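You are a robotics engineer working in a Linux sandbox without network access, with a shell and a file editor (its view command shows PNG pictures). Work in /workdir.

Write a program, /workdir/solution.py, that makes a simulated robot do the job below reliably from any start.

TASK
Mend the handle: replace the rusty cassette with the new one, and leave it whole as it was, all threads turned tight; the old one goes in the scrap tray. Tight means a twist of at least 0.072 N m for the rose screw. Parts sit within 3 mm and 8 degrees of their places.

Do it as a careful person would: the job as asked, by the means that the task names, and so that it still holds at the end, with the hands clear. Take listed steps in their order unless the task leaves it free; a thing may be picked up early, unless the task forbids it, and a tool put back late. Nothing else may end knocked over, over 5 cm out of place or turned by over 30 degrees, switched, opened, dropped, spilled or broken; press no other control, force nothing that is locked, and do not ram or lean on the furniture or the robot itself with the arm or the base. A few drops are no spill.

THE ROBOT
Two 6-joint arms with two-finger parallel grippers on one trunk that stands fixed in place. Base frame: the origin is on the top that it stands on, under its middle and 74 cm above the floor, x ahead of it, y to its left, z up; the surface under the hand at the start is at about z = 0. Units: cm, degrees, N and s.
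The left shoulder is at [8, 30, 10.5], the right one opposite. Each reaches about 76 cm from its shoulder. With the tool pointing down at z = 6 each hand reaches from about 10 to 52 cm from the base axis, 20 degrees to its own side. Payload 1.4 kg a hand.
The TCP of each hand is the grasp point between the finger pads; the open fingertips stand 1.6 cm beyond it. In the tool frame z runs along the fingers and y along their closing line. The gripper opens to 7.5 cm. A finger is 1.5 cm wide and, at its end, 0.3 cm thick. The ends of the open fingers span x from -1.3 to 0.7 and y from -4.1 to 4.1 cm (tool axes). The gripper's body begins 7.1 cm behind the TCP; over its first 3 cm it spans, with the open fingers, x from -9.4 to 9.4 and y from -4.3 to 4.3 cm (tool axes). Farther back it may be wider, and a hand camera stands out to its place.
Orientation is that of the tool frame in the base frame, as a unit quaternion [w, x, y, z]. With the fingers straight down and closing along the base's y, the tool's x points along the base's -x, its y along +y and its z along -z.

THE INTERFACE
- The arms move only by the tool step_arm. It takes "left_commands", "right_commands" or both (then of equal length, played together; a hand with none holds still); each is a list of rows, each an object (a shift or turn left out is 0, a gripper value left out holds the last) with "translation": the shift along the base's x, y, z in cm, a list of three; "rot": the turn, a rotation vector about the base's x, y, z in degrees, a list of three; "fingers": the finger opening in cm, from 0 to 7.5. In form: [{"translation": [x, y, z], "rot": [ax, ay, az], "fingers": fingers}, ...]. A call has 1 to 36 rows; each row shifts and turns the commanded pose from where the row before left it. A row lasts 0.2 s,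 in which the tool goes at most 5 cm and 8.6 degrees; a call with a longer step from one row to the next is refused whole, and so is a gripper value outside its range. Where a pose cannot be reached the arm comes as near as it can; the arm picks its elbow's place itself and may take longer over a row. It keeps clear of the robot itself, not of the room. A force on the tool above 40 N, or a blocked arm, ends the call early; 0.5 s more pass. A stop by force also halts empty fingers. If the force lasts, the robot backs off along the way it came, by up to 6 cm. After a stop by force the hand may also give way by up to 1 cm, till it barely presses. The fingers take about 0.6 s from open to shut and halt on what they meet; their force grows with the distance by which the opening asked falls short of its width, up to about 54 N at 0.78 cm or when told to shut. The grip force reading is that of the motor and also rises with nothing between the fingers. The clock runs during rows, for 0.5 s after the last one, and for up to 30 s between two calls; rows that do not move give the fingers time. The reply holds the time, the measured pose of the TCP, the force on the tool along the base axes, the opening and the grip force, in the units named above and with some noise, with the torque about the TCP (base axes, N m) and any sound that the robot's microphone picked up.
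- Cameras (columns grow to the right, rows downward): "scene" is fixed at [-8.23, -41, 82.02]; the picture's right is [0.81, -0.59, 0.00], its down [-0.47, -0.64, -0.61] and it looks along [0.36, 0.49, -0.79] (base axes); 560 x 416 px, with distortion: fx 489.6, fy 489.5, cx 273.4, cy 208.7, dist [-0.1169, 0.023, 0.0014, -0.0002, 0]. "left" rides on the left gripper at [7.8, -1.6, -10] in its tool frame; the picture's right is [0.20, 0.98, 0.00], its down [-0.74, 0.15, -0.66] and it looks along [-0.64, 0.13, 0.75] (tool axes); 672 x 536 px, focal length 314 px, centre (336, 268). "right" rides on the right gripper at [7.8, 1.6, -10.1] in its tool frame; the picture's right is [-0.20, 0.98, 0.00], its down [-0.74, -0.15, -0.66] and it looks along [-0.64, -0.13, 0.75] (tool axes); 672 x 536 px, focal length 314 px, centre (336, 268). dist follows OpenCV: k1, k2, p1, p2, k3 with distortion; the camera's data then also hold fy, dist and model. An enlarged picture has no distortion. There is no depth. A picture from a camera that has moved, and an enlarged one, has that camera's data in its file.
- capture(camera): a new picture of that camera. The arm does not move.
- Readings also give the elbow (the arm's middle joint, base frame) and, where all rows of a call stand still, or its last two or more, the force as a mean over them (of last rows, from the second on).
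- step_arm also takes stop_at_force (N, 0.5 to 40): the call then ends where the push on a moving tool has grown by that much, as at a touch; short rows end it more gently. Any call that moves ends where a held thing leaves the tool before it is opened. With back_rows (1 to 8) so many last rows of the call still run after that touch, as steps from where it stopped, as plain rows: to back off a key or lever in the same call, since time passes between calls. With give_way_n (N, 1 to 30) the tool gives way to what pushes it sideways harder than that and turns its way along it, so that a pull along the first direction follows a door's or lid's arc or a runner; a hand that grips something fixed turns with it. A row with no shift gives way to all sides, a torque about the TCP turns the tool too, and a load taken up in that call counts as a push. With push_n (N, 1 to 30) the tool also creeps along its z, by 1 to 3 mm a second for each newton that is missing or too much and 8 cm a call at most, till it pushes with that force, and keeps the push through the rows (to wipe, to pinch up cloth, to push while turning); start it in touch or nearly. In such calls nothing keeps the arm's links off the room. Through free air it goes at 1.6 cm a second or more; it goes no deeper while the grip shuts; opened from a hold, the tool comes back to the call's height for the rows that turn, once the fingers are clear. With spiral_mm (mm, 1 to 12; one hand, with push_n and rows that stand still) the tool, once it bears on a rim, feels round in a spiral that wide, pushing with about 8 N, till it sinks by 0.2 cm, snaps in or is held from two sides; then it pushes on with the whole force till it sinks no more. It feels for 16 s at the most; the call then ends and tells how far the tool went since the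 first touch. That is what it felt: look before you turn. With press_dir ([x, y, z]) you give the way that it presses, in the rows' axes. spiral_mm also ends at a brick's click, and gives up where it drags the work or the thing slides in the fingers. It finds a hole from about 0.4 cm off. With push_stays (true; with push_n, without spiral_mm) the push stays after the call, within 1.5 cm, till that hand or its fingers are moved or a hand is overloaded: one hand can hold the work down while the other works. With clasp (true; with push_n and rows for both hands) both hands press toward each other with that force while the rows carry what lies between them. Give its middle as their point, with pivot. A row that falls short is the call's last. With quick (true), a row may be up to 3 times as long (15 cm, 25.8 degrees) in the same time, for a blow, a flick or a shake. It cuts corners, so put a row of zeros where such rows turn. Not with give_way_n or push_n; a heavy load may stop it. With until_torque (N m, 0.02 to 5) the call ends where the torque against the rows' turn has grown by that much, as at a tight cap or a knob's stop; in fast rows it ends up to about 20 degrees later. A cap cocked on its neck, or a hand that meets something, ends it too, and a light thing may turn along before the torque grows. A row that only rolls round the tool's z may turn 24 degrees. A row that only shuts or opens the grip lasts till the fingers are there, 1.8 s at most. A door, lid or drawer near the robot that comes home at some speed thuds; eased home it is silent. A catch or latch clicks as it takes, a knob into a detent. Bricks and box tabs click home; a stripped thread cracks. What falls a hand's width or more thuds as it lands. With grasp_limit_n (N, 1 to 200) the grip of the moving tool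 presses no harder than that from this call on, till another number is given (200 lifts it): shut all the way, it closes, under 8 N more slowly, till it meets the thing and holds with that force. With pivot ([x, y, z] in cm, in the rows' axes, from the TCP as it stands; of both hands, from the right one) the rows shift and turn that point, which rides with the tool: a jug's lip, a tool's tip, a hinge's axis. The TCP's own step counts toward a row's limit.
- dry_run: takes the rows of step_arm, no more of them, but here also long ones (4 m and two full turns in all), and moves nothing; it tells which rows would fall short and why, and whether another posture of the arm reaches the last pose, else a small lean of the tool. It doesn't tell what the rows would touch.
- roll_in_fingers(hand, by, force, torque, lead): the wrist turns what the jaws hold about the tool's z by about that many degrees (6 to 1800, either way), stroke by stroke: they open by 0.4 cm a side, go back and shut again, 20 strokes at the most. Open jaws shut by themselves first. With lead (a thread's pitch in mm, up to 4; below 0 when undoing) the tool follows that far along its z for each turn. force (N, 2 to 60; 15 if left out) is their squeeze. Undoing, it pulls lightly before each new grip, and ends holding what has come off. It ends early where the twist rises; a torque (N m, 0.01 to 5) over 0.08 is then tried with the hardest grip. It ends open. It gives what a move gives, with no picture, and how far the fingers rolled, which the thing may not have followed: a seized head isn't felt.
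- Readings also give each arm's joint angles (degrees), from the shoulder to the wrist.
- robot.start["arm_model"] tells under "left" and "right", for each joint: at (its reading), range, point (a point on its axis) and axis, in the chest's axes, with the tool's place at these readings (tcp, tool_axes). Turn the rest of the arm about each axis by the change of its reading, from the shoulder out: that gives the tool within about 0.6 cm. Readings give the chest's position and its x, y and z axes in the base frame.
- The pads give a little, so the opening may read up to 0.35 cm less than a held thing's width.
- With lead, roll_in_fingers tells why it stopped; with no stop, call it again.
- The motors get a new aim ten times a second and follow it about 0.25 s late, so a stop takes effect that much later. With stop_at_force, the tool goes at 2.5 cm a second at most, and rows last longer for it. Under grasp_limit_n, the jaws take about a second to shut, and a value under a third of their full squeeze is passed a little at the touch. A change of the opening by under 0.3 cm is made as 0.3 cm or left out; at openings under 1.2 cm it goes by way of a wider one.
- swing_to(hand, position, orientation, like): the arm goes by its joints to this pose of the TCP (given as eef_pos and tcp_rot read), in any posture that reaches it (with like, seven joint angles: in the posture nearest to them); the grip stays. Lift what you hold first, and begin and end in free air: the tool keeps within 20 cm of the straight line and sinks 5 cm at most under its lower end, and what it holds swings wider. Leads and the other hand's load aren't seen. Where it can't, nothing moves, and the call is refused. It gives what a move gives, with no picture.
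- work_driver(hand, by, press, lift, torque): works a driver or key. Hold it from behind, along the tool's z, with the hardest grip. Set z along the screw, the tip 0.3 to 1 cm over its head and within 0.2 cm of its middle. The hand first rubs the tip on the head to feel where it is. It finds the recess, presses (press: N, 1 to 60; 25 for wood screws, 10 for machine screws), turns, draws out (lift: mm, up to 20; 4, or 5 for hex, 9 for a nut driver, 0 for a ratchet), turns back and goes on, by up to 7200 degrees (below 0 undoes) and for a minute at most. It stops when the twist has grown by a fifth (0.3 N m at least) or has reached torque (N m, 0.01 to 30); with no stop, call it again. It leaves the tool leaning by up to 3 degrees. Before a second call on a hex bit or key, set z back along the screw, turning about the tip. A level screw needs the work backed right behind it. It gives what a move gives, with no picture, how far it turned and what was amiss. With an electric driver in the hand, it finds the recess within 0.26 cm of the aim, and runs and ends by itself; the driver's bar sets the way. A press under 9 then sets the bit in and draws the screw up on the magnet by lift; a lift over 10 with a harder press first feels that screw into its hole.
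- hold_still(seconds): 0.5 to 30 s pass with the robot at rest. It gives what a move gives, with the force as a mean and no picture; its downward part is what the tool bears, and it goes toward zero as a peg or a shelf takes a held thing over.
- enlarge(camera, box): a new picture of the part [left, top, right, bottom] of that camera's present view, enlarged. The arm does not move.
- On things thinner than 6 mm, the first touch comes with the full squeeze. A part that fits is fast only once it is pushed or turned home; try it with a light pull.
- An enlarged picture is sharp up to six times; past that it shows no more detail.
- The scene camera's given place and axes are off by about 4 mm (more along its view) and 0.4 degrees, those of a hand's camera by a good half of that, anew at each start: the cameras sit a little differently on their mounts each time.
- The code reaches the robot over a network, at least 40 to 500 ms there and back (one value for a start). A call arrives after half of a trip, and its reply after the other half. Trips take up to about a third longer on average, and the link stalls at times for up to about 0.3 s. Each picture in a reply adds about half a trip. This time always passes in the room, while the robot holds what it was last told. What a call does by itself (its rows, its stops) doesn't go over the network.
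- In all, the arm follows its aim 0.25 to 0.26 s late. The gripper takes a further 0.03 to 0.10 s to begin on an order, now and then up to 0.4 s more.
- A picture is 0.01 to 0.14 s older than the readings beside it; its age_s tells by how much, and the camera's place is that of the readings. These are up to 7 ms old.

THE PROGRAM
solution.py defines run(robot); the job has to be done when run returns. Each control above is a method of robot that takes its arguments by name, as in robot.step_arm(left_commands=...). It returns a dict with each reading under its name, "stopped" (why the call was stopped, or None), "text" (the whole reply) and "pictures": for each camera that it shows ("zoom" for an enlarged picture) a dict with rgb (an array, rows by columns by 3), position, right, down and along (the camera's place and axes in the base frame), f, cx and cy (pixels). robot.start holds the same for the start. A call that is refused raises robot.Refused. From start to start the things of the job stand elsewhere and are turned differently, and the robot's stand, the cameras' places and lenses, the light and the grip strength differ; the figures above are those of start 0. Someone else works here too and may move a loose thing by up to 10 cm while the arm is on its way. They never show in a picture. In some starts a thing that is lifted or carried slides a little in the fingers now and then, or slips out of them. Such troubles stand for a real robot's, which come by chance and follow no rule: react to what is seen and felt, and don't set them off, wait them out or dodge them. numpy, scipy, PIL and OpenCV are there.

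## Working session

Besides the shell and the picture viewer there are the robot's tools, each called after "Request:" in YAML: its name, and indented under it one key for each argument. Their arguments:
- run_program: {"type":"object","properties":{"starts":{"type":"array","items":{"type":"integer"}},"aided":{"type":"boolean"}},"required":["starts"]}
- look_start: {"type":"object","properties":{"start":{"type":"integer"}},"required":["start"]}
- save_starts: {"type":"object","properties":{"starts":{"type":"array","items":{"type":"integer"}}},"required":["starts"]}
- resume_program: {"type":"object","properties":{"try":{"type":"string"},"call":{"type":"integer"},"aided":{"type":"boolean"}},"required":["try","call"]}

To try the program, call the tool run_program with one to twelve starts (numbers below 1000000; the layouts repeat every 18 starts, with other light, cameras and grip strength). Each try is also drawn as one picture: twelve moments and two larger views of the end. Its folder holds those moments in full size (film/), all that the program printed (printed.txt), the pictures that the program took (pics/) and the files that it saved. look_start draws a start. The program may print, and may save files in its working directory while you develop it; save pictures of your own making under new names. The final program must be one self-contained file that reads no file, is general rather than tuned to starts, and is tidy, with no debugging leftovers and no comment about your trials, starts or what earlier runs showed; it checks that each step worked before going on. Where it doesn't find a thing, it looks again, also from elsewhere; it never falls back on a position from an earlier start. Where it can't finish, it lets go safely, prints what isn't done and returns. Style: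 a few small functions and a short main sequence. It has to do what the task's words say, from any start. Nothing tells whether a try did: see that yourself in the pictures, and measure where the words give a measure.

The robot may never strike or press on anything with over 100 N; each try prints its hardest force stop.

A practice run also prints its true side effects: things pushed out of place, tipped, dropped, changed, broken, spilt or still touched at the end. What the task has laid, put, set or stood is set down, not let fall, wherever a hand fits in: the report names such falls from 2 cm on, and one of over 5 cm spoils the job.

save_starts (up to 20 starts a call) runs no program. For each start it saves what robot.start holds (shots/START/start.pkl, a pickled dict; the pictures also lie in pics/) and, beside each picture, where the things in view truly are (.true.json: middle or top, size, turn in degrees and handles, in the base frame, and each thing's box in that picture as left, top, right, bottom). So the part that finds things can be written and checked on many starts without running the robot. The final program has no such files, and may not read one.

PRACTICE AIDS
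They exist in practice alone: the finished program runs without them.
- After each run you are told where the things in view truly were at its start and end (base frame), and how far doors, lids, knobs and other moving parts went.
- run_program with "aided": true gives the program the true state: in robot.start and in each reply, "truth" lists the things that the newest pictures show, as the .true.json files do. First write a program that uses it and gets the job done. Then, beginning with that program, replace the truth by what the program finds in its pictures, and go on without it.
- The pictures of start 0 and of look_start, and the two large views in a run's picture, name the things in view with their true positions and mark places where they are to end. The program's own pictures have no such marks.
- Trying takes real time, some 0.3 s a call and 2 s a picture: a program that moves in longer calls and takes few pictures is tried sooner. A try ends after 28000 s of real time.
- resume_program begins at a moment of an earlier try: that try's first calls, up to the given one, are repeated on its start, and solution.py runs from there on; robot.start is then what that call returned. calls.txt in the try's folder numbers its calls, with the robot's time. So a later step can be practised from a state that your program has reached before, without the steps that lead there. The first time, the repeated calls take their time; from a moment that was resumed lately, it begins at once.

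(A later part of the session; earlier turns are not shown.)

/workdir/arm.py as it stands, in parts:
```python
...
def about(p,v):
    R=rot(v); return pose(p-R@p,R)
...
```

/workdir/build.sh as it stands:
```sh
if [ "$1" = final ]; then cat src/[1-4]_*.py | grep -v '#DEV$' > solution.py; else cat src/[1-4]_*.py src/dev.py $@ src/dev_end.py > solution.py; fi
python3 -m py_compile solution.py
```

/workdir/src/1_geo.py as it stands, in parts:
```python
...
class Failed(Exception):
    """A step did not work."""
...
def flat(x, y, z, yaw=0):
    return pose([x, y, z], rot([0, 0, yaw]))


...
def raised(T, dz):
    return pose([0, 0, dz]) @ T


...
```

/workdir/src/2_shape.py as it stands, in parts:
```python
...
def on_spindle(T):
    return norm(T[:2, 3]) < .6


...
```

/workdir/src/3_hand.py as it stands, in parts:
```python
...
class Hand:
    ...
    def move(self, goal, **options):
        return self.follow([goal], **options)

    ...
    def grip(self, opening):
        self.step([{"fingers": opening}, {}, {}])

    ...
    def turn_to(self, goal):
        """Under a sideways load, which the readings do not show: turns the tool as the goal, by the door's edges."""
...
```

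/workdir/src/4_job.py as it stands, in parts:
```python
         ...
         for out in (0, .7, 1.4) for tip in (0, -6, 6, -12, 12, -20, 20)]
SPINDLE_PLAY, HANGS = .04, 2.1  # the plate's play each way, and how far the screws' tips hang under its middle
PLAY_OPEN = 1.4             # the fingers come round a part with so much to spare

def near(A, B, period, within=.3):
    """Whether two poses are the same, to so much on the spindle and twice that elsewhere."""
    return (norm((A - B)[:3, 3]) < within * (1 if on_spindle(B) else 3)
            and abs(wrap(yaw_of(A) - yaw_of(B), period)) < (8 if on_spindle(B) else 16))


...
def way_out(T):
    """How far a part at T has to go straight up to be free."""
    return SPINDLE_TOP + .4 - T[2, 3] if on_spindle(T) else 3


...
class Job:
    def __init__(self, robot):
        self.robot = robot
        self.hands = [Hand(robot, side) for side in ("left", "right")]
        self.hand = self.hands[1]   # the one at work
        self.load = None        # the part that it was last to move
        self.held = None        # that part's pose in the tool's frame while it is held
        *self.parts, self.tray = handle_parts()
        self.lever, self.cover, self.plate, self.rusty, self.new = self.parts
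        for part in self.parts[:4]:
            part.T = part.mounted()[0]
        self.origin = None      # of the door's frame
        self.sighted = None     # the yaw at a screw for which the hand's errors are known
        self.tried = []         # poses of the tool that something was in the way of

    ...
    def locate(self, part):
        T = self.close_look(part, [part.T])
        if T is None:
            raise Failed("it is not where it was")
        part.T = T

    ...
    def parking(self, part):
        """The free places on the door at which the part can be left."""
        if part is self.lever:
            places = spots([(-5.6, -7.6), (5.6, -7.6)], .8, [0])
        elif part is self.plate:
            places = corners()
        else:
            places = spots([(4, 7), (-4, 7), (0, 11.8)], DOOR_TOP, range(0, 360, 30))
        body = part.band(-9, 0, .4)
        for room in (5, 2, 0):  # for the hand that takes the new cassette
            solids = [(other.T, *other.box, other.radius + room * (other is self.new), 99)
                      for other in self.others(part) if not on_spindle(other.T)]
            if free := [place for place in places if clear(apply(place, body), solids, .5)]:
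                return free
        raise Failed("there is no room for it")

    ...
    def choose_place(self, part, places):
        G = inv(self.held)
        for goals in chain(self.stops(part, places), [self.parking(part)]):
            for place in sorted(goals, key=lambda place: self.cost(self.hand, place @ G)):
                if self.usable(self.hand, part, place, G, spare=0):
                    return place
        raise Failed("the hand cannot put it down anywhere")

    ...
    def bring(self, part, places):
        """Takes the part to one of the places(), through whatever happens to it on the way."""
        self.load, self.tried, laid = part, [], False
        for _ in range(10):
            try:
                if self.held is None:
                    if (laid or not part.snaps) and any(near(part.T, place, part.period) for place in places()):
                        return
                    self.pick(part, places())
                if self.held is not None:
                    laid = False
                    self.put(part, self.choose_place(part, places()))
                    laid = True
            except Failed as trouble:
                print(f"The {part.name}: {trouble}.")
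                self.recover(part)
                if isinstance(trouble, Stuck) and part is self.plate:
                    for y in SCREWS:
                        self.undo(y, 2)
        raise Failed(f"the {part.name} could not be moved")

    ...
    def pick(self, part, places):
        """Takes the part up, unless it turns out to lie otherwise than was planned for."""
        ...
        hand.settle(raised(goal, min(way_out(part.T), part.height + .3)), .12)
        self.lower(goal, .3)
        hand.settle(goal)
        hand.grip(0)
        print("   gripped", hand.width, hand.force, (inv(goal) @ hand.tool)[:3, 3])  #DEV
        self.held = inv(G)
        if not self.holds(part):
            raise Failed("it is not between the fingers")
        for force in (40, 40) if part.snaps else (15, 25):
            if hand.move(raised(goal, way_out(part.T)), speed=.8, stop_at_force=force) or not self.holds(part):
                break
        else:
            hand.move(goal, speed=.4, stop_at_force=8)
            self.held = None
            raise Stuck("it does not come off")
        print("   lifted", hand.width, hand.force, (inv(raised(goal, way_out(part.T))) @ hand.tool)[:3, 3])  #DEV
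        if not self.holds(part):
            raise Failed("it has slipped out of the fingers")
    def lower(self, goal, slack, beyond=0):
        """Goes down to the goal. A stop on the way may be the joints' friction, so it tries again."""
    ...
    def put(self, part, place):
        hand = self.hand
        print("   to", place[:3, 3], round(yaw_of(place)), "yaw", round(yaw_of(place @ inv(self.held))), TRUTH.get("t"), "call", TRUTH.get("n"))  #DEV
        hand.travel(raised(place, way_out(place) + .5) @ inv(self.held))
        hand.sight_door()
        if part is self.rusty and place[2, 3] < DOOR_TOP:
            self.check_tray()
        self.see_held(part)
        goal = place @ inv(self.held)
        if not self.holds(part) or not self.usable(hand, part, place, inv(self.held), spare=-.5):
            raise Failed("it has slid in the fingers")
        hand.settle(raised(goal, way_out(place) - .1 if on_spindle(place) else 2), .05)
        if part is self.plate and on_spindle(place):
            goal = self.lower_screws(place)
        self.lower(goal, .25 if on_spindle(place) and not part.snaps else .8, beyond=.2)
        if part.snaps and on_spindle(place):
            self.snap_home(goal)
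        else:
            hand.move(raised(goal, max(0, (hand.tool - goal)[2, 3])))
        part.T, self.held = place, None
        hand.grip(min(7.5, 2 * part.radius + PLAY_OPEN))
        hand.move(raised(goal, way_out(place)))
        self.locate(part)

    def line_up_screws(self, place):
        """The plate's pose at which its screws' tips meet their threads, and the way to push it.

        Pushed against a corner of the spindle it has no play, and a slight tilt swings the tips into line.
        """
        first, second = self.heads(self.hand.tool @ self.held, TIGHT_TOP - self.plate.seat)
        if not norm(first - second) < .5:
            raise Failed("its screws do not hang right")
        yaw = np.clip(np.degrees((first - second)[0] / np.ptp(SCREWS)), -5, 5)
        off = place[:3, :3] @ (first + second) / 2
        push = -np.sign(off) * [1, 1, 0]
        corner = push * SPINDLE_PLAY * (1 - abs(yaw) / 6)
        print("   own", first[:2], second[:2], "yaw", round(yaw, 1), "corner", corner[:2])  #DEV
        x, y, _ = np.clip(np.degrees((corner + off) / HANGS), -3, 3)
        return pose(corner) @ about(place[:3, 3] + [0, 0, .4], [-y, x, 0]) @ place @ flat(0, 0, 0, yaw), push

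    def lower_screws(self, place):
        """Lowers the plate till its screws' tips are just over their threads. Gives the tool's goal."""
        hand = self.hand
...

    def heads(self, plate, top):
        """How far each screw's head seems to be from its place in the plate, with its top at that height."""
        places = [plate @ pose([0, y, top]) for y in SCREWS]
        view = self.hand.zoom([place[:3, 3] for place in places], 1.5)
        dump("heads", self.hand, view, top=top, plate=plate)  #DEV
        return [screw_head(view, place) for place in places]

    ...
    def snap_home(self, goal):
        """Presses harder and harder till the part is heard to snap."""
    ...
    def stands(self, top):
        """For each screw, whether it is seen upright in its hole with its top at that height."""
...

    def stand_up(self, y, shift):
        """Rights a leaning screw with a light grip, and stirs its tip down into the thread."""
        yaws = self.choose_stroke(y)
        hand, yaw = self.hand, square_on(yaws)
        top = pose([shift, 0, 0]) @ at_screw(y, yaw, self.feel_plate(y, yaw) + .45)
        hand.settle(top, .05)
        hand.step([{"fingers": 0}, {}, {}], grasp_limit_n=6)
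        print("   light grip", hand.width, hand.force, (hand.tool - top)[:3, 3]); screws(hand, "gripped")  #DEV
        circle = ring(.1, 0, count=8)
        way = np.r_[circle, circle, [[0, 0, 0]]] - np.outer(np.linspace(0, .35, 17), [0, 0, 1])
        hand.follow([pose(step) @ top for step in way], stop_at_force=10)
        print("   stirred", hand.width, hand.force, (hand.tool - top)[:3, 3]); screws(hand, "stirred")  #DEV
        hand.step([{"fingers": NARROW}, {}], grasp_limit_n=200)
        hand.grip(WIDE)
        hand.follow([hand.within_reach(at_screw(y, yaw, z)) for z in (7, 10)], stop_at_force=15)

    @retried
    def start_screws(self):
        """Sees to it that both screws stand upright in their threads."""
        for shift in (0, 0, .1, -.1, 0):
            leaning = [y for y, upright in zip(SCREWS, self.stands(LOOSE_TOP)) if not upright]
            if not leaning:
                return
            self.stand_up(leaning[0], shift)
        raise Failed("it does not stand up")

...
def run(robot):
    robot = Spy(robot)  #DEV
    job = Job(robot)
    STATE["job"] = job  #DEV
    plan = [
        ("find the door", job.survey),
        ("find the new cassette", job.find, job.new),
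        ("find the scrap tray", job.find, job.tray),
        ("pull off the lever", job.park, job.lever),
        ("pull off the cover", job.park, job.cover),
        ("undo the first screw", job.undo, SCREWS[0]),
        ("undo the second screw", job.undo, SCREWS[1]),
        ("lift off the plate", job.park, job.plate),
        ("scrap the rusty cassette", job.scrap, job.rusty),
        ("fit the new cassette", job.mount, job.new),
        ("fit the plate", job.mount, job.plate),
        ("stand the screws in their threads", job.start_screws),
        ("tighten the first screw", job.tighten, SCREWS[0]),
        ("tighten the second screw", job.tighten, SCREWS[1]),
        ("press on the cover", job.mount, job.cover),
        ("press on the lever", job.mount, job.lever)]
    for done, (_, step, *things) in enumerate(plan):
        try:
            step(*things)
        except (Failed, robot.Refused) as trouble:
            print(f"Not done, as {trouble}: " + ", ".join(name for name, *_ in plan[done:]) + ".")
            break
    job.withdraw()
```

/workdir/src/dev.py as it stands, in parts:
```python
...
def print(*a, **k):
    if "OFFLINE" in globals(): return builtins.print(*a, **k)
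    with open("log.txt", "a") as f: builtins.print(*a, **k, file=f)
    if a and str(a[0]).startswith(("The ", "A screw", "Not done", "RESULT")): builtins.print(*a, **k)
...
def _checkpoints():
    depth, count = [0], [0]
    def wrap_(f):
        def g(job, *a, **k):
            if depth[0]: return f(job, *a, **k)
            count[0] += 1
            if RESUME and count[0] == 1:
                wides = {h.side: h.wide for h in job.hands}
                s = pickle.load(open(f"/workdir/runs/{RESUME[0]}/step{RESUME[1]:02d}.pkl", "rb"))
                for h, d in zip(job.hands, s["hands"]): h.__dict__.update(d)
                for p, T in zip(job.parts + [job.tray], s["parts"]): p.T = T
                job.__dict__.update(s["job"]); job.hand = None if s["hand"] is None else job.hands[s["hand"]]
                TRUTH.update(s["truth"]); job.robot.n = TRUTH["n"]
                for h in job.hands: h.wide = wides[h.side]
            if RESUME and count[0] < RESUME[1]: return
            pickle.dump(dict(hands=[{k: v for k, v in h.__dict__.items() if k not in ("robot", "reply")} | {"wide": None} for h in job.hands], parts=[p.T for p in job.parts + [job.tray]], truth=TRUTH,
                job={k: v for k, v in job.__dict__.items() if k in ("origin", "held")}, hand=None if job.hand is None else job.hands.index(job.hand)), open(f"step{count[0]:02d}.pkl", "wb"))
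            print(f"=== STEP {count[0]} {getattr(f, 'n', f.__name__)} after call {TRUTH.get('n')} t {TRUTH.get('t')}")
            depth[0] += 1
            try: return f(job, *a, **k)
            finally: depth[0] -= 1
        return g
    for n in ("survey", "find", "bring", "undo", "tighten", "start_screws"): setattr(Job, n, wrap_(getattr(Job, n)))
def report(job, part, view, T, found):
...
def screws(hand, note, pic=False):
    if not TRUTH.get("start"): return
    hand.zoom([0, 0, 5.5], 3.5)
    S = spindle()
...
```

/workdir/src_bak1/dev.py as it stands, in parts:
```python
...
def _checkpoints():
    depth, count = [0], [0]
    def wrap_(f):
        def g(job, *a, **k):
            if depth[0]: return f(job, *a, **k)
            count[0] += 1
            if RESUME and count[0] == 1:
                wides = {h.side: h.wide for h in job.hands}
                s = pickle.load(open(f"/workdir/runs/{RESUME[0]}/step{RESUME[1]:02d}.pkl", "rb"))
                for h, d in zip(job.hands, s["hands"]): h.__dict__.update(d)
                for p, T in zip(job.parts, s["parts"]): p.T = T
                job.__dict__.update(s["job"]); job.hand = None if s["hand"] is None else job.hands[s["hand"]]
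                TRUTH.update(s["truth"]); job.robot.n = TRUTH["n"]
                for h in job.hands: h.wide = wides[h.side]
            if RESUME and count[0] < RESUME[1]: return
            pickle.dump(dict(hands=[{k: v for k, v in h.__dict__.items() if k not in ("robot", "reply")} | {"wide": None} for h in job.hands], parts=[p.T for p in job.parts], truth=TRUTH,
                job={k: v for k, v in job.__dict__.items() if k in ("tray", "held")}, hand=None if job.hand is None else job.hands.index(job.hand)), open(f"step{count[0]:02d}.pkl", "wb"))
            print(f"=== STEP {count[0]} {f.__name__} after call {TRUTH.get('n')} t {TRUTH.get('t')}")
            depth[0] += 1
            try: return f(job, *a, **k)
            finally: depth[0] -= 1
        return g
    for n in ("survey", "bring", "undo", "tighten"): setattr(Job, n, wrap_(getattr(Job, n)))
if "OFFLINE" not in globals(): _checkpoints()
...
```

```bash
cd /workdir
for d in runs/0[23][0-9]_* runs/040*; do [ -f $d/log.txt ] && grep -H -i 'slipped\|leaves\|left the\|has left\|slid\|thud' $d/log.txt | head -3 | cut -c6-170; done; grep -n -B12 -A25 -m1 '^The lever' runs/035_start123/log.txt | cut -c1-200
```

```text
028_start10/log.txt:The plate: it has slid in the fingers.
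028_start10/log.txt:The plate: it has slid in the fingers.
028_start10/log.txt:The plate: it has slid in the fingers.
028_start14/log.txt:The plate: it has slid in the fingers.
028_start17/log.txt:The plate: it has slid in the fingers.
028_start2/log.txt:   HEARD thud at 797.8
028_start2/log.txt:   stop: stopped in row 6 (right hand): the held thing left the tool; the commanded pose  [ 0.06 -0.03 10.12]
028_start2/log.txt:The plate: it has slid in the fingers.
028_start6/log.txt:The plate: it has slid in the fingers.
028_start6/log.txt:   stop: stopped in row 2 (right hand): the held thing left the tool; the commanded pose  [2.78 0.21 6.37]
028_start9/log.txt:The new cassette: it has slid in the fingers.
028_start9/log.txt:The new cassette: it has slid in the fingers.
034_start117/log.txt:The new cassette: it has slid in the fingers.
034_start117/log.txt:The plate: it has slid in the fingers.
035_start118/log.txt:   stop: stopped in row 3 (right hand): the held thing left the tool; the commanded pose  [-0.24  2.01  7.4 ]
035_start123/log.txt:   stop: stopped in row 8 (right hand): the held thing left the tool; the commanded pose  [-5.71 -7.8   8.03]
038_start122/log.txt:  | back [-0.12 -0.   -0.  ] [-0.7 -0.8 -0.4]   stop: stopped in row 6 (right hand): the held thing left the tool; the commanded pose  [-0.11  1
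19-   door right 2 of 2 3.2 [ 0.05 -0.19 -0.14] [-0.27 -0.17 -0.12]
20-   see tray [11.5 28.   0. ] 30 -> [1.46 3.98 0.  ] [ 0.   0.  86.6] [ 9.21 11.36] | err [-0. -0.  0.] -0 
21-=== STEP 4 bring after call 43 t 59.5
22-PLAN lever right yaw 90 lean 7 59.5 call 43
23-   door right 4 of 4 1.5 [ 0.05 -0.08  0.02] [ 0.08 -0.12 -0.13]
24-   see lever [0.  0.  6.1] 0 -> [ 0.01  0.06 -0.1 ] [0.4 0.5 0.2] 0.92 | err [ 0.   0.1 -0.1] 0 
25-   lowered [ 0.3  0.5 -0.4] [-0.04 -0.01  0.01] [-0.15 -0.02 -0.  ]
26-   gripped 2.0 [-1.01 -0.47  0.27] [-0.07 -0.05 -0.01]
27-   HEARD pop at 72.8
28-   lifted 2.02 [-0.2 -0.2 -2. ] [-0.01 -0.04  0.06]
29-   to [-5.6 -7.6  0.8] 0 yaw 90 72.8 call 51
30-   stop: stopped in row 8 (right hand): the held thing left the tool; the commanded pose  [-5.71 -7.8   8.03]
31:The lever: the right hand was stopped on its way.
32-   door right 3 of 3 1.8 [-0.03  0.04  0.01] [0.16 0.11 0.09]
33-   see lever [0.01 0.06 6.  ] 0 -> None 0.45 | err None [([15.2, -10.6, 1.0], -8.0, 91)]
34-   see lever [0.  0.  6.1] 0 -> None 0.45 | err None [([15.2, -10.6, 1.0], -8.0, 91)]
35-   see lever [-5.3 27.2  0. ] -20 -> None 0.45 | err None [([15.2, -10.6, 1.0], -8.0, 91)]
36-   see lever [ 8.3 18.4  0. ] -210 -> None 0.45 | err None [([15.2, -10.6, 1.0], -8.0, 91)]
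37-   see lever [ 5.9 20.   0. ] -190 -> None 0.45 | err None [([15.2, -10.6, 1.0], -8.0, 91)]
38-   door right 3 of 3 2.9 [-0.08  0.   -0.14] [-0.24  0.36  0.01]
39-   see lever [0.01 0.06 6.  ] 0 -> None 0.45 | err None [([15.2, -10.6, 1.0], -8.0, 91)]
40-   see lever [0.  0.  6.1] 0 -> None 0.45 | err None [([15.2, -10.6, 1.0], -8.0, 91)]
41-   see lever [-19.7  -9.6   0. ] -100 -> None 0.45 | err None [([15.2, -10.6, 1.0], -8.0, 91)]
42-   see lever [-10.1 -11.2   0. ] 80 -> [ 0.73  0.51 -0.26] [ 1.3 -1.   2.3] 0.47 | err [-1.5 -1.9 -0.1] 0 
43-PLAN lever left yaw -8 lean 0 93.4 call 71
44-   door left 3 of 3 1.2 [-0.18  0.12 -0.15] [0.16 0.17 0.01]
45-   see lever [ -9.37 -10.69  -0.26] 82 -> None 0.45 | err None [([15.2, -10.6, 1.0], -8.0, 91)]
46-The lever: it is not where it was.
47-   door right 3 of 3 0.7 [ 0.02 -0.    0.05] [ 0.16 -0.13 -0.03]
48-   see lever [ -9.37 -10.69  -0.26] 82 -> [ 0.47 -0.19 -0.05] [-0.2 -1.1 -0.8] 0.52 | err [-1.  -2.1 -0.1] -0 
49-PLAN lever left yaw -8 lean 7 128.7 call 84
50-   door left 3 of 3 1.9 [-0.07  0.04 -0.11] [ 0.08  0.06 -0.03]
51-   see lever [ -8.9  -10.89  -0.32] 82 -> None 0.45 | err None [([15.2, -10.6, 1.0], -8.0, 91)]
52-The lever: it is not where it was.
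53-   door right 4 of 4 0.5 [-0.01  0.02  0.01] [ 0.05 -0.01  0.02]
54-   see lever [ -8.9  -10.89  -0.32] 82 -> [ 1.08 -0.01 -0.06] [ 1.5 -0.8 -0.3] 0.54 | err [ 0.1 -2.1 -0.2] -1 
55-PLAN lever left yaw -9 lean 7 161.1 call 97
56-   door left 4 of 4 0.2 [-0.    0.02 -0.02] [ 0.04  0.02 -0.04]
```

```bash
cd /workdir; cp -r src src_bak5; python3 - <<'F'
import re
s=open('src/4_job.py').read()
s=s.replace('''SPINDLE_PLAY, HANGS = .04, 2.1  # the plate's play each way, and how far the screws' tips hang under its middle
''','''HANGS = 2.1                 # how far the screws' tips hang under the plate's middle
SLIDE = 1.1                 # the plate slides so far by itself, as screws that are pushed into their threads spring out
''')
s=s.replace('''        self.load, self.tried, laid = part, [], False
        for _ in range(10):
            try:
                if self.held is None:
                    if (laid or not part.snaps) and any(near(part.T, place, part.period) for place in places()):
                        return
                    self.pick(part, places())
                if self.held is not None:
                    laid = False
                    self.put(part, self.choose_place(part, places()))
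                    laid = True
''','''        self.load, self.tried, laid = part, [], False
        for _ in range(10):
            try:
                if self.held is None:
                    if (laid or part in (self.rusty, self.new)) and any(near(part.T, T, part.period) for T in places()):
                        return
                    self.pick(part, places())
                if self.held is not None:
                    laid = False
                    self.put(part, self.choose_place(part, places()))
                    laid = True
''')
s=s.replace('''        for force in (40, 40) if part.snaps else (15, 25):
''','''        if part is self.plate:
            hand.move(raised(goal, 1), speed=.25, stop_at_force=15)
        for force in (40, 40) if part.snaps else (15, 25):
''')
a=s.index("        if part is self.plate and on_spindle(place):\n            goal = self.lower_screws(place)")
b=s.index("    def heads(self")
s=s[:a]+'''        if part is self.plate and on_spindle(place):
            self.aim_screws(place)
        elif part.snaps and on_spindle(place):
            self.snap_home(goal)
        else:
            self.lower(goal, .25 if on_spindle(place) else .8, beyond=.2)
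            hand.move(raised(goal, max(0, (hand.tool - goal)[2, 3])))
        part.T, self.held = place, None
        hand.grip(min(7.5, 2 * part.radius + PLAY_OPEN))
        hand.move(raised(goal, way_out(place)))
        self.locate(part)
        if part is self.plate and on_spindle(place) and not all(self.stands(LOOSE_TOP)):
            raise Failed("a screw has missed its thread")

    def aim_screws(self, place):
        """Lowers the plate till its screws hang just over their threads, swung into line by a slight tilt."""
        hand = self.hand
        first, second = self.heads(hand.tool @ self.held, TIGHT_TOP - self.plate.seat)
        print("   own", first[:2], second[:2])  #DEV
        if norm(first - second) < .5:
            yaw = np.clip(np.degrees((first - second)[0] / np.ptp(SCREWS)), -4, 4)
            x, y, _ = np.clip(np.degrees(place[:3, :3] @ (first + second) / 2 / HANGS), -3, 3)
            place = about(place[:3, 3] + [0, 0, .4], [-y, x, 0]) @ place @ flat(0, 0, 0, yaw)
        for height in (2.2, SLIDE):
            goal = raised(place, height) @ inv(self.held)
            self.lower(goal, .25)
            hand.turn_to(goal)
        screws(hand, "drop", True)  #DEV

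'''+s[b:]
s=s.replace('''        hand = self.hand
        hand.heard = ""
        for depth''','''        hand = self.hand
        hand.heard = ""
        self.lower(goal, .8, beyond=.2)
        for depth''')
a=s.index("    def stand_up(self")
b=s.index("    @retried\n    def undo")
s=s[:a]+s[b:]
s=s.replace('''        ("stand the screws in their threads", job.start_screws),\n''','')
open('src/4_job.py','w').write(s)
s=open('src/dev.py').read()
s=s.replace('"tighten", "start_screws")','"tighten")')
open('src/dev.py','w').write(s)
F
cat > x8.py <<'F'
_m = Job.mount
def mount(job, part):
    _m(job, part)
    if part is job.plate:
        for k in range(4): _m(job, part)
Job.mount = mount
F
sh build.sh x8.py; git diff --no-index --stat src_bak5 src | tail -3; sed -n '/def put/,/def heads/p' src/4_job.py | head -30
```

```text
    def put(self, part, place):
        hand = self.hand
        print("   to", place[:3, 3], round(yaw_of(place)), "yaw", round(yaw_of(place @ inv(self.held))), TRUTH.get("t"), "call", TRUTH.get("n"))  #DEV
        hand.travel(raised(place, way_out(place) + .5) @ inv(self.held))
        hand.sight_door()
        if part is self.rusty and place[2, 3] < DOOR_TOP:
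            self.check_tray()
        self.see_held(part)
        goal = place @ inv(self.held)
        if not self.holds(part) or not self.usable(hand, part, place, inv(self.held), spare=-.5):
            raise Failed("it has slid in the fingers")
        hand.settle(raised(goal, way_out(place) - .1 if on_spindle(place) else 2), .05)
        if part is self.plate and on_spindle(place):
            self.aim_screws(place)
        elif part.snaps and on_spindle(place):
            self.snap_home(goal)
        else:
            self.lower(goal, .25 if on_spindle(place) else .8, beyond=.2)
            hand.move(raised(goal, max(0, (hand.tool - goal)[2, 3])))
        part.T, self.held = place, None
        hand.grip(min(7.5, 2 * part.radius + PLAY_OPEN))
        hand.move(raised(goal, way_out(place)))
        self.locate(part)
        if part is self.plate and on_spindle(place) and not all(self.stands(LOOSE_TOP)):
            raise Failed("a screw has missed its thread")

    def aim_screws(self, place):
        """Lowers the plate till its screws hang just over their threads, swung into line by a slight tilt."""
        hand = self.hand
        first, second = self.heads(hand.tool @ self.held, TIGHT_TOP - self.plate.seat)
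bash: git: command not found
```

Request:
run_program:
  starts: [200,201,202,203,204,205,206,207,208,209,210,211]
  aided: true

```text
start 200: the program ran to its end; ended at 1283 s after 792 calls; force stops 0; side effects: handle rusty was dropped, not set down; picture: runs/054_start200/film.png
truly, at the start (base frame, cm): new cassette middle [36.4, -33.1, 0.5], turned 167.0 degrees; rose cover middle [33.0, -22.5, 4.8], turned -90.0 degrees; door lever middle [33.0, -17.6, 8.1], turned -90.0 degrees; handle scrap top [49.9, 2.8, 0.4], turned -82.0 degrees; cross screwdriver middle [32.1, 7.4, 1.5], turned -118.0 degrees; door handle leaflet middle [67.3, -19.7, 13.3], turned -91.0 degrees; scrap tray middle [49.9, 2.8, 1.1], turned -82.0 degrees
truly, at the end (base frame, cm): rose cover middle [33.0, -22.5, 4.8], turned -92.0 degrees; door lever middle [33.0, -17.6, 8.1], turned -90.0 degrees; rusty cassette middle [49.8, 2.9, 0.9], turned -22.0 degrees; handle scrap top [49.9, 2.8, 0.4], turned -82.0 degrees; cross screwdriver middle [32.1, 7.4, 1.5], turned -118.0 degrees
The rusty cassette: the left hand was stopped on its way.
The rusty cassette: it has slipped out of the fingers.
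The plate: a screw has missed its thread.
The plate: a screw has missed its thread.
RESULT ended 1283.1

start 201: the program ran to its end; ended at 884 s after 553 calls; force stops 0; side effects: none; picture: runs/054_start201/film.png
truly, at the start (base frame, cm): new cassette middle [31.5, -44.4, 0.5], turned -88.0 degrees; rose cover middle [23.0, -17.5, 4.8], turned -90.0 degrees; door lever middle [23.0, -12.6, 8.1], turned -90.0 degrees; handle scrap top [31.2, 17.5, 0.4], turned -98.0 degrees; scrap tray middle [31.2, 17.5, 1.1], turned -98.0 degrees; door handle leaflet middle [53.7, -8.4, 13.3], turned -101.0 degrees; cross screwdriver middle [11.0, 10.6, 1.5], turned -94.0 degrees
truly, at the end (base frame, cm): new cassette middle [23.0, -17.5, 4.0], turned -88.0 degrees; rose plate middle [23.0, -17.5, 4.9], turned -84.0 degrees; rose screw middle [24.9, -14.4, 3.8], turned 54.0 degrees; rose screw middle [23.0, -19.3, 4.7], turned -103.0 degrees; rose cover middle [19.0, -10.5, 4.8], turned -60.0 degrees; door lever middle [17.4, -20.2, 2.8], turned -90.0 degrees; rusty cassette middle [31.0, 17.7, 0.9], turned -38.0 degrees; handle scrap top [31.2, 17.5, 0.4], turned -98.0 degrees; scrap tray middle [31.2, 17.5, 1.1], turned -98.0 degrees
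The rusty cassette: the tray has moved.
The plate: a screw has missed its thread.
The plate: it does not come off.
A screw: the fingers have lost the screw.
A screw: the fingers have lost the screw.
A screw: the fingers have lost the screw.
Not done, as a screw could not be turned: fit the plate, tighten the first screw, tighten the second screw, press on the cover, press on the lever.
RESULT ended 883.5

start 202: the program ran to its end; ended at 1213 s after 724 calls; force stops 0; side effects: none; picture: runs/054_start202/film.png
truly, at the start (base frame, cm): new cassette middle [13.8, -6.8, 0.5], turned -51.0 degrees; rose cover middle [28.0, -2.5, 4.8], turned -90.0 degrees; door lever middle [28.0, 2.4, 8.1], turned -90.0 degrees; handle scrap top [36.3, 20.9, 0.4], turned -111.0 degrees; scrap tray middle [36.3, 20.9, 1.1], turned -111.0 degrees; cross screwdriver middle [21.3, 31.2, 1.5], turned -109.0 degrees; door handle leaflet middle [57.9, 0.4, 13.3], turned -80.0 degrees
truly, at the end (base frame, cm): new cassette middle [28.0, -2.5, 4.0], turned -89.0 degrees; rose plate middle [28.0, -2.5, 4.9], turned -90.0 degrees; rose screw middle [28.0, -0.7, 4.7], turned 20.0 degrees; rose screw middle [30.2, -5.5, 3.8], turned -38.0 degrees; rose cover middle [24.0, 4.5, 4.8], turned -90.0 degrees; door lever middle [33.7, -5.3, 2.8], turned -90.0 degrees; rusty cassette middle [36.2, 21.0, 0.9], turned -110.0 degrees; handle scrap top [36.3, 20.9, 0.4], turned -111.0 degrees; cross screwdriver middle [21.3, 31.2, 1.5], turned -109.0 degrees; scrap tray middle [36.3, 20.9, 1.1], turned -111.0 degrees
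The new cassette: the right hand was stopped on its way.
The new cassette: the right hand was stopped on its way.
The plate: a screw has missed its thread.
The plate: a screw has missed its thread.
The plate: a screw has missed its thread.
The plate: a screw has missed its thread.
The plate: a screw has missed its thread.
The plate: a screw has missed its thread.
The plate: a screw has missed its thread.
The plate: a screw has missed its thread.
The plate: a screw has missed its thread.
The plate: a screw has missed its thread.
Not done, as the plate could not be moved: fit the plate, tighten the first screw, tighten the second screw, press on the cover, press on the lever.
RESULT ended 1213.2

start 203: the program ran to its end; ended at 1234 s after 703 calls; force stops 0; side effects: none; picture: runs/054_start203/film.png
truly, at the start (base frame, cm): new cassette middle [19.7, -23.1, 0.5], turned -162.0 degrees; rose cover middle [33.0, -7.5, 4.8], turned -90.0 degrees; door lever middle [33.0, -2.6, 8.1], turned -90.0 degrees; handle scrap top [46.1, 24.4, 0.4], turned -105.0 degrees; scrap tray middle [46.1, 24.4, 1.1], turned -105.0 degrees; door handle leaflet middle [65.0, -11.7, 13.3], turned -97.0 degrees
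truly, at the end (base frame, cm): rose cover middle [33.0, -7.5, 4.8], turned -90.0 degrees; door lever middle [33.0, -2.6, 8.1], turned -90.0 degrees; rusty cassette middle [46.8, 24.4, 0.9], turned -45.0 degrees; handle scrap top [46.1, 24.4, 0.4], turned -105.0 degrees; scrap tray middle [46.1, 24.4, 1.1], turned -105.0 degrees; cross screwdriver middle [20.1, 12.4, 1.5], turned -58.0 degrees
The plate: a screw has missed its thread.
The plate: a screw has missed its thread.
RESULT ended 1234.0

start 204: the program ran to its end; ended at 1022 s after 833 calls; force stops 0; side effects: none; picture: runs/054_start204/film.png
truly, at the start (base frame, cm): new cassette middle [45.7, -30.2, 0.5], turned 122.0 degrees; rose cover middle [33.0, -7.5, 4.8], turned -90.0 degrees; door lever middle [33.0, -2.6, 8.1], turned -90.0 degrees; handle scrap top [47.9, 10.0, 0.4], turned -84.0 degrees; cross screwdriver middle [21.7, 20.5, 1.5], turned -128.0 degrees; scrap tray middle [47.9, 10.0, 1.1], turned -84.0 degrees; door handle leaflet middle [68.7, -3.9, 13.3], turned -92.0 degrees
truly, at the end (base frame, cm): new cassette middle [33.0, -7.5, 4.0], turned 90.0 degrees; rose plate middle [33.0, -7.5, 4.9], turned -91.0 degrees; rose screw middle [33.0, -5.7, 4.7], turned 79.0 degrees; rose screw middle [47.0, -6.5, 0.3], turned 77.0 degrees; rose cover middle [29.0, -0.5, 4.8], turned -91.0 degrees; door lever middle [27.5, -10.1, 2.8], turned -90.0 degrees; rusty cassette middle [48.1, 10.4, 0.9], turned -53.0 degrees; handle scrap top [48.0, 10.0, 0.4], turned -84.0 degrees; cross screwdriver middle [21.7, 20.5, 1.5], turned -128.0 degrees; scrap tray middle [48.0, 10.0, 1.1], turned -84.0 degrees
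The plate: a screw has missed its thread.
The plate: a screw has missed its thread.
The plate: a screw has missed its thread.
The plate: a screw has missed its thread.
The plate: a screw has missed its thread.
The plate: a screw has missed its thread.
The plate: a screw has missed its thread.
The plate: a screw has missed its thread.
The plate: a screw has missed its thread.
The plate: a screw has missed its thread.
Not done, as the plate could not be moved: fit the plate, tighten the first screw, tighten the second screw, press on the cover, press on the lever.
RESULT ended 1021.9

start 205: the program ran to its end; ended at 1140 s after 650 calls; force stops 0; side effects: none; picture: runs/054_start205/film.png
truly, at the start (base frame, cm): new cassette middle [17.6, -20.1, 0.5], turned 5.0 degrees; rose cover middle [33.0, -7.5, 4.8], turned -90.0 degrees; door lever middle [33.0, -2.6, 8.1], turned -90.0 degrees; handle scrap top [45.1, 23.2, 0.4], turned -109.0 degrees; scrap tray middle [45.1, 23.2, 1.1], turned -109.0 degrees; cross screwdriver middle [18.9, 16.7, 1.5], turned -115.0 degrees; door handle leaflet middle [64.3, -7.8, 13.3], turned -86.0 degrees
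truly, at the end (base frame, cm): new cassette middle [33.0, -7.5, 4.0], turned 96.0 degrees; rose plate middle [33.0, -7.5, 4.9], turned 84.0 degrees; rose screw middle [32.8, -9.4, 4.9], turned 3.0 degrees; rose screw middle [33.0, -5.7, 4.7], turned 96.0 degrees; rose cover middle [28.9, -0.6, 4.8], turned -90.0 degrees; door lever middle [27.4, -10.2, 2.8], turned -90.0 degrees; rusty cassette middle [44.9, 23.4, 0.9], turned -49.0 degrees; handle scrap top [45.1, 23.2, 0.4], turned -109.0 degrees; cross screwdriver middle [18.9, 16.7, 1.5], turned -115.0 degrees; scrap tray middle [45.1, 23.2, 1.1], turned -109.0 degrees
The plate: a screw has missed its thread.
The plate: something is in the way down.
The plate: a screw has missed its thread.
The plate: a screw has missed its thread.
The plate: a screw has missed its thread.
The plate: it has slipped out of the fingers.
The plate: it has slipped out of the fingers.
The plate: it does not come off.
A screw: the fingers have lost the screw.
A screw: the fingers have lost the screw.
A screw: the fingers have lost the screw.
Not done, as a screw could not be turned: fit the plate, tighten the first screw, tighten the second screw, press on the cover, press on the lever.
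RESULT ended 1139.4

start 206: the program ran to its end; ended at 1280 s after 649 calls; force stops 0; side effects: none; picture: runs/054_start206/film.png
truly, at the start (base frame, cm): new cassette middle [29.6, -14.8, 0.5], turned 86.0 degrees; rose cover middle [28.0, -2.5, 4.8], turned -90.0 degrees; door lever middle [28.0, 2.4, 8.1], turned -90.0 degrees; handle scrap top [40.9, 28.2, 0.4], turned -97.0 degrees; scrap tray middle [40.9, 28.2, 1.1], turned -97.0 degrees; cross screwdriver middle [20.7, 29.5, 1.5], turned -122.0 degrees; door handle leaflet middle [61.0, 2.5, 13.3], turned -98.0 degrees
truly, at the end (base frame, cm): new cassette middle [28.0, -2.5, 4.0], turned 89.0 degrees; rose plate middle [28.0, -2.5, 4.9], turned -92.0 degrees; rose screw middle [28.0, -0.7, 4.2], turned -26.0 degrees; rose screw middle [28.0, -4.3, 4.2], turned 147.0 degrees; rose cover middle [28.0, -2.5, 4.8], turned -87.0 degrees; door lever middle [28.0, 2.4, 8.1], turned -90.0 degrees; rusty cassette middle [40.6, 28.5, 0.9], turned -67.0 degrees; handle scrap top [40.9, 28.2, 0.4], turned -97.0 degrees; cross screwdriver middle [20.7, 29.5, 1.5], turned -122.0 degrees; scrap tray middle [40.9, 28.2, 1.1], turned -97.0 degrees
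The plate: a screw has missed its thread.
RESULT ended 1280.3

start 207: the program ran to its end; ended at 1917 s after 1160 calls; force stops 0; side effects: none; picture: runs/054_start207/film.png
truly, at the start (base frame, cm): new cassette middle [31.0, -16.8, 0.5], turned 157.0 degrees; rose cover middle [33.0, -7.5, 4.8], turned -90.0 degrees; door lever middle [33.0, -2.6, 8.1], turned -90.0 degrees; handle scrap top [41.6, 19.9, 0.4], turned -116.0 degrees; scrap tray middle [41.6, 19.9, 1.1], turned -116.0 degrees; cross screwdriver middle [26.9, 26.5, 1.5], turned -66.0 degrees; door handle leaflet middle [61.3, 6.0, 13.3], turned -90.0 degrees
truly, at the end (base frame, cm): new cassette middle [33.0, -7.5, 4.0], turned -91.0 degrees; rose plate middle [33.0, -7.5, 4.9], turned 90.0 degrees; rose screw middle [33.0, -9.3, 4.2], turned -97.0 degrees; rose screw middle [33.0, -5.7, 4.2], turned 47.0 degrees; rose cover middle [33.0, -7.5, 4.8], turned -90.0 degrees; door lever middle [33.0, -2.6, 8.1], turned -90.0 degrees; rusty cassette middle [41.6, 20.1, 0.9], turned -56.0 degrees; handle scrap top [41.6, 19.9, 0.4], turned -116.0 degrees; cross screwdriver middle [26.9, 26.5, 1.5], turned -66.0 degrees; scrap tray middle [41.6, 19.9, 1.1], turned -116.0 degrees
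The plate: it has slipped out of the fingers.
The new cassette: it has slid in the fingers.
The plate: it has slipped out of the fingers.
The plate: a screw has missed its thread.
The plate: a screw has missed its thread.
The plate: a screw has missed its thread.
The plate: a screw has missed its thread.
The plate: it has slipped out of the fingers.
The plate: it has slipped out of the fingers.
The plate: it does not come off.
The plate: a screw has missed its thread.
The plate: a screw has missed its thread.
The plate: something is in the way down.
The plate: a screw has missed its thread.
The plate: a screw has missed its thread.
RESULT ended 1916.6

start 208: the program ran to its end; ended at 1379 s after 764 calls; force stops 0; side effects: none; picture: runs/054_start208/film.png
truly, at the start (base frame, cm): new cassette middle [16.9, -7.6, 0.5], turned 165.0 degrees; rose cover middle [33.0, -12.5, 4.8], turned -90.0 degrees; door lever middle [33.0, -7.6, 8.1], turned -90.0 degrees; handle scrap top [43.0, 19.4, 0.4], turned -69.0 degrees; scrap tray middle [43.0, 19.4, 1.1], turned -69.0 degrees; cross screwdriver middle [26.5, 20.7, 1.5], turned -103.0 degrees; door handle leaflet middle [64.8, -12.9, 13.3], turned -83.0 degrees
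truly, at the end (base frame, cm): rose cover middle [33.0, -12.5, 4.8], turned -91.0 degrees; door lever middle [33.0, -7.6, 8.1], turned -90.0 degrees; rusty cassette middle [42.5, 20.0, 0.9], turned -159.0 degrees; handle scrap top [43.0, 19.4, 0.4], turned -69.0 degrees; cross screwdriver middle [26.5, 20.7, 1.5], turned -103.0 degrees; scrap tray middle [43.0, 19.4, 1.1], turned -69.0 degrees
The new cassette: it is not where it was.
The plate: something is in the way down.
The plate: a screw has missed its thread.
RESULT ended 1378.6

start 209: the program ran to its end; ended at 1376 s after 747 calls; force stops 8, the hardest at 61 N; side effects: none; picture: runs/054_start209/film.png
truly, at the start (base frame, cm): new cassette middle [18.8, -15.7, 0.5], turned 123.0 degrees; rose cover middle [28.0, -2.5, 4.8], turned -90.0 degrees; door lever middle [28.0, 2.4, 8.1], turned -90.0 degrees; handle scrap top [36.3, 30.4, 0.4], turned -90.0 degrees; scrap tray middle [36.3, 30.4, 1.1], turned -90.0 degrees; cross screwdriver middle [20.8, 21.8, 1.5], turned -56.0 degrees; door handle leaflet middle [60.0, -3.4, 13.3], turned -94.0 degrees
truly, at the end (base frame, cm): new cassette middle [28.0, -2.5, 4.0], turned 88.0 degrees; rose plate middle [28.0, -2.5, 4.9], turned -91.0 degrees; rose screw middle [28.0, -0.7, 4.2], turned -22.0 degrees; rose screw middle [28.0, -4.3, 4.2], turned -79.0 degrees; rose cover middle [28.0, -2.5, 4.8], turned -87.0 degrees; door lever middle [28.0, 2.4, 8.1], turned -90.0 degrees; rusty cassette middle [36.0, 30.7, 0.9], turned -90.0 degrees; handle scrap top [36.3, 30.4, 0.4], turned -90.0 degrees; scrap tray middle [36.3, 30.4, 1.1], turned -90.0 degrees; cross screwdriver middle [20.8, 21.8, 1.5], turned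 -56.0 degrees
The rusty cassette: it has slipped out of the fingers.
The new cassette: it is not where it was.
The new cassette: the right hand was stopped on its way.
The new cassette: the right hand was stopped on its way.
The new cassette: the right hand was stopped on its way.
The new cassette: the right hand was stopped on its way.
The new cassette: something is in the way down.
RESULT ended 1375.8

start 210: the program ran to its end; ended at 907 s after 698 calls; force stops 0; side effects: none; picture: runs/054_start210/film.png
truly, at the start (base frame, cm): new cassette middle [32.7, -25.4, 0.5], turned -123.0 degrees; rose cover middle [23.0, -22.5, 4.8], turned -90.0 degrees; door lever middle [23.0, -17.6, 8.1], turned -90.0 degrees; handle scrap top [33.5, 0.7, 0.4], turned -90.0 degrees; door handle leaflet middle [57.0, -5.0, 13.3], turned -84.0 degrees; scrap tray middle [33.5, 0.7, 1.1], turned -90.0 degrees; cross screwdriver middle [15.1, 4.8, 1.5], turned -84.0 degrees
truly, at the end (base frame, cm): new cassette middle [23.0, -22.5, 4.0], turned -91.0 degrees; rose plate middle [23.0, -22.5, 4.9], turned -91.0 degrees; rose screw middle [23.0, -20.7, 4.7], turned 65.0 degrees; rose screw middle [19.2, -24.6, 4.5], turned 74.0 degrees; rose cover middle [19.1, -15.5, 4.8], turned -60.0 degrees; door lever middle [17.3, -25.4, 2.8], turned -90.0 degrees; rusty cassette middle [33.9, 0.8, 0.9], turned -60.0 degrees; handle scrap top [33.5, 0.7, 0.4], turned -90.0 degrees; cross screwdriver middle [15.1, 4.8, 1.5], turned -84.0 degrees
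The plate: a screw has missed its thread.
The plate: a screw has missed its thread.
The plate: a screw has missed its thread.
The plate: a screw has missed its thread.
The plate: a screw has missed its thread.
The plate: a screw has missed its thread.
The plate: a screw has missed its thread.
The plate: a screw has missed its thread.
The plate: a screw has missed its thread.
The plate: a screw has missed its thread.
Not done, as the plate could not be moved: fit the plate, tighten the first screw, tighten the second screw, press on the cover, press on the lever.
RESULT ended 906.9

start 211: the program ran to its end; ended at 1378 s after 995 calls; force stops 0; side effects: none; picture: runs/054_start211/film.png
truly, at the start (base frame, cm): new cassette middle [19.1, -21.5, 0.5], turned -31.0 degrees; rose cover middle [33.0, -17.5, 4.8], turned -90.0 degrees; door lever middle [33.0, -12.6, 8.1], turned -90.0 degrees; handle scrap top [41.1, 14.9, 0.4], turned -70.0 degrees; scrap tray middle [41.1, 14.9, 1.1], turned -70.0 degrees; cross screwdriver middle [25.4, 8.9, 1.5], turned -102.0 degrees; door handle leaflet middle [64.3, -5.1, 13.3], turned -91.0 degrees
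truly, at the end (base frame, cm): rose cover middle [33.0, -17.5, 4.8], turned -91.0 degrees; door lever middle [33.0, -12.6, 8.1], turned -90.0 degrees; rusty cassette middle [41.3, 15.0, 0.9], turned -70.0 degrees; handle scrap top [41.1, 14.9, 0.4], turned -70.0 degrees; scrap tray middle [41.1, 14.9, 1.1], turned -70.0 degrees; cross screwdriver middle [25.4, 8.9, 1.5], turned -102.0 degrees
The new cassette: something is in the way down.
The plate: a screw has missed its thread.
The plate: a screw has missed its thread.
The plate: a screw has missed its thread.
The plate: a screw has missed its thread.
The plate: a screw has missed its thread.
The plate: a screw has missed its thread.
The plate: a screw has missed its thread.
The plate: a screw has missed its thread.
RESULT ended 1378.5
```

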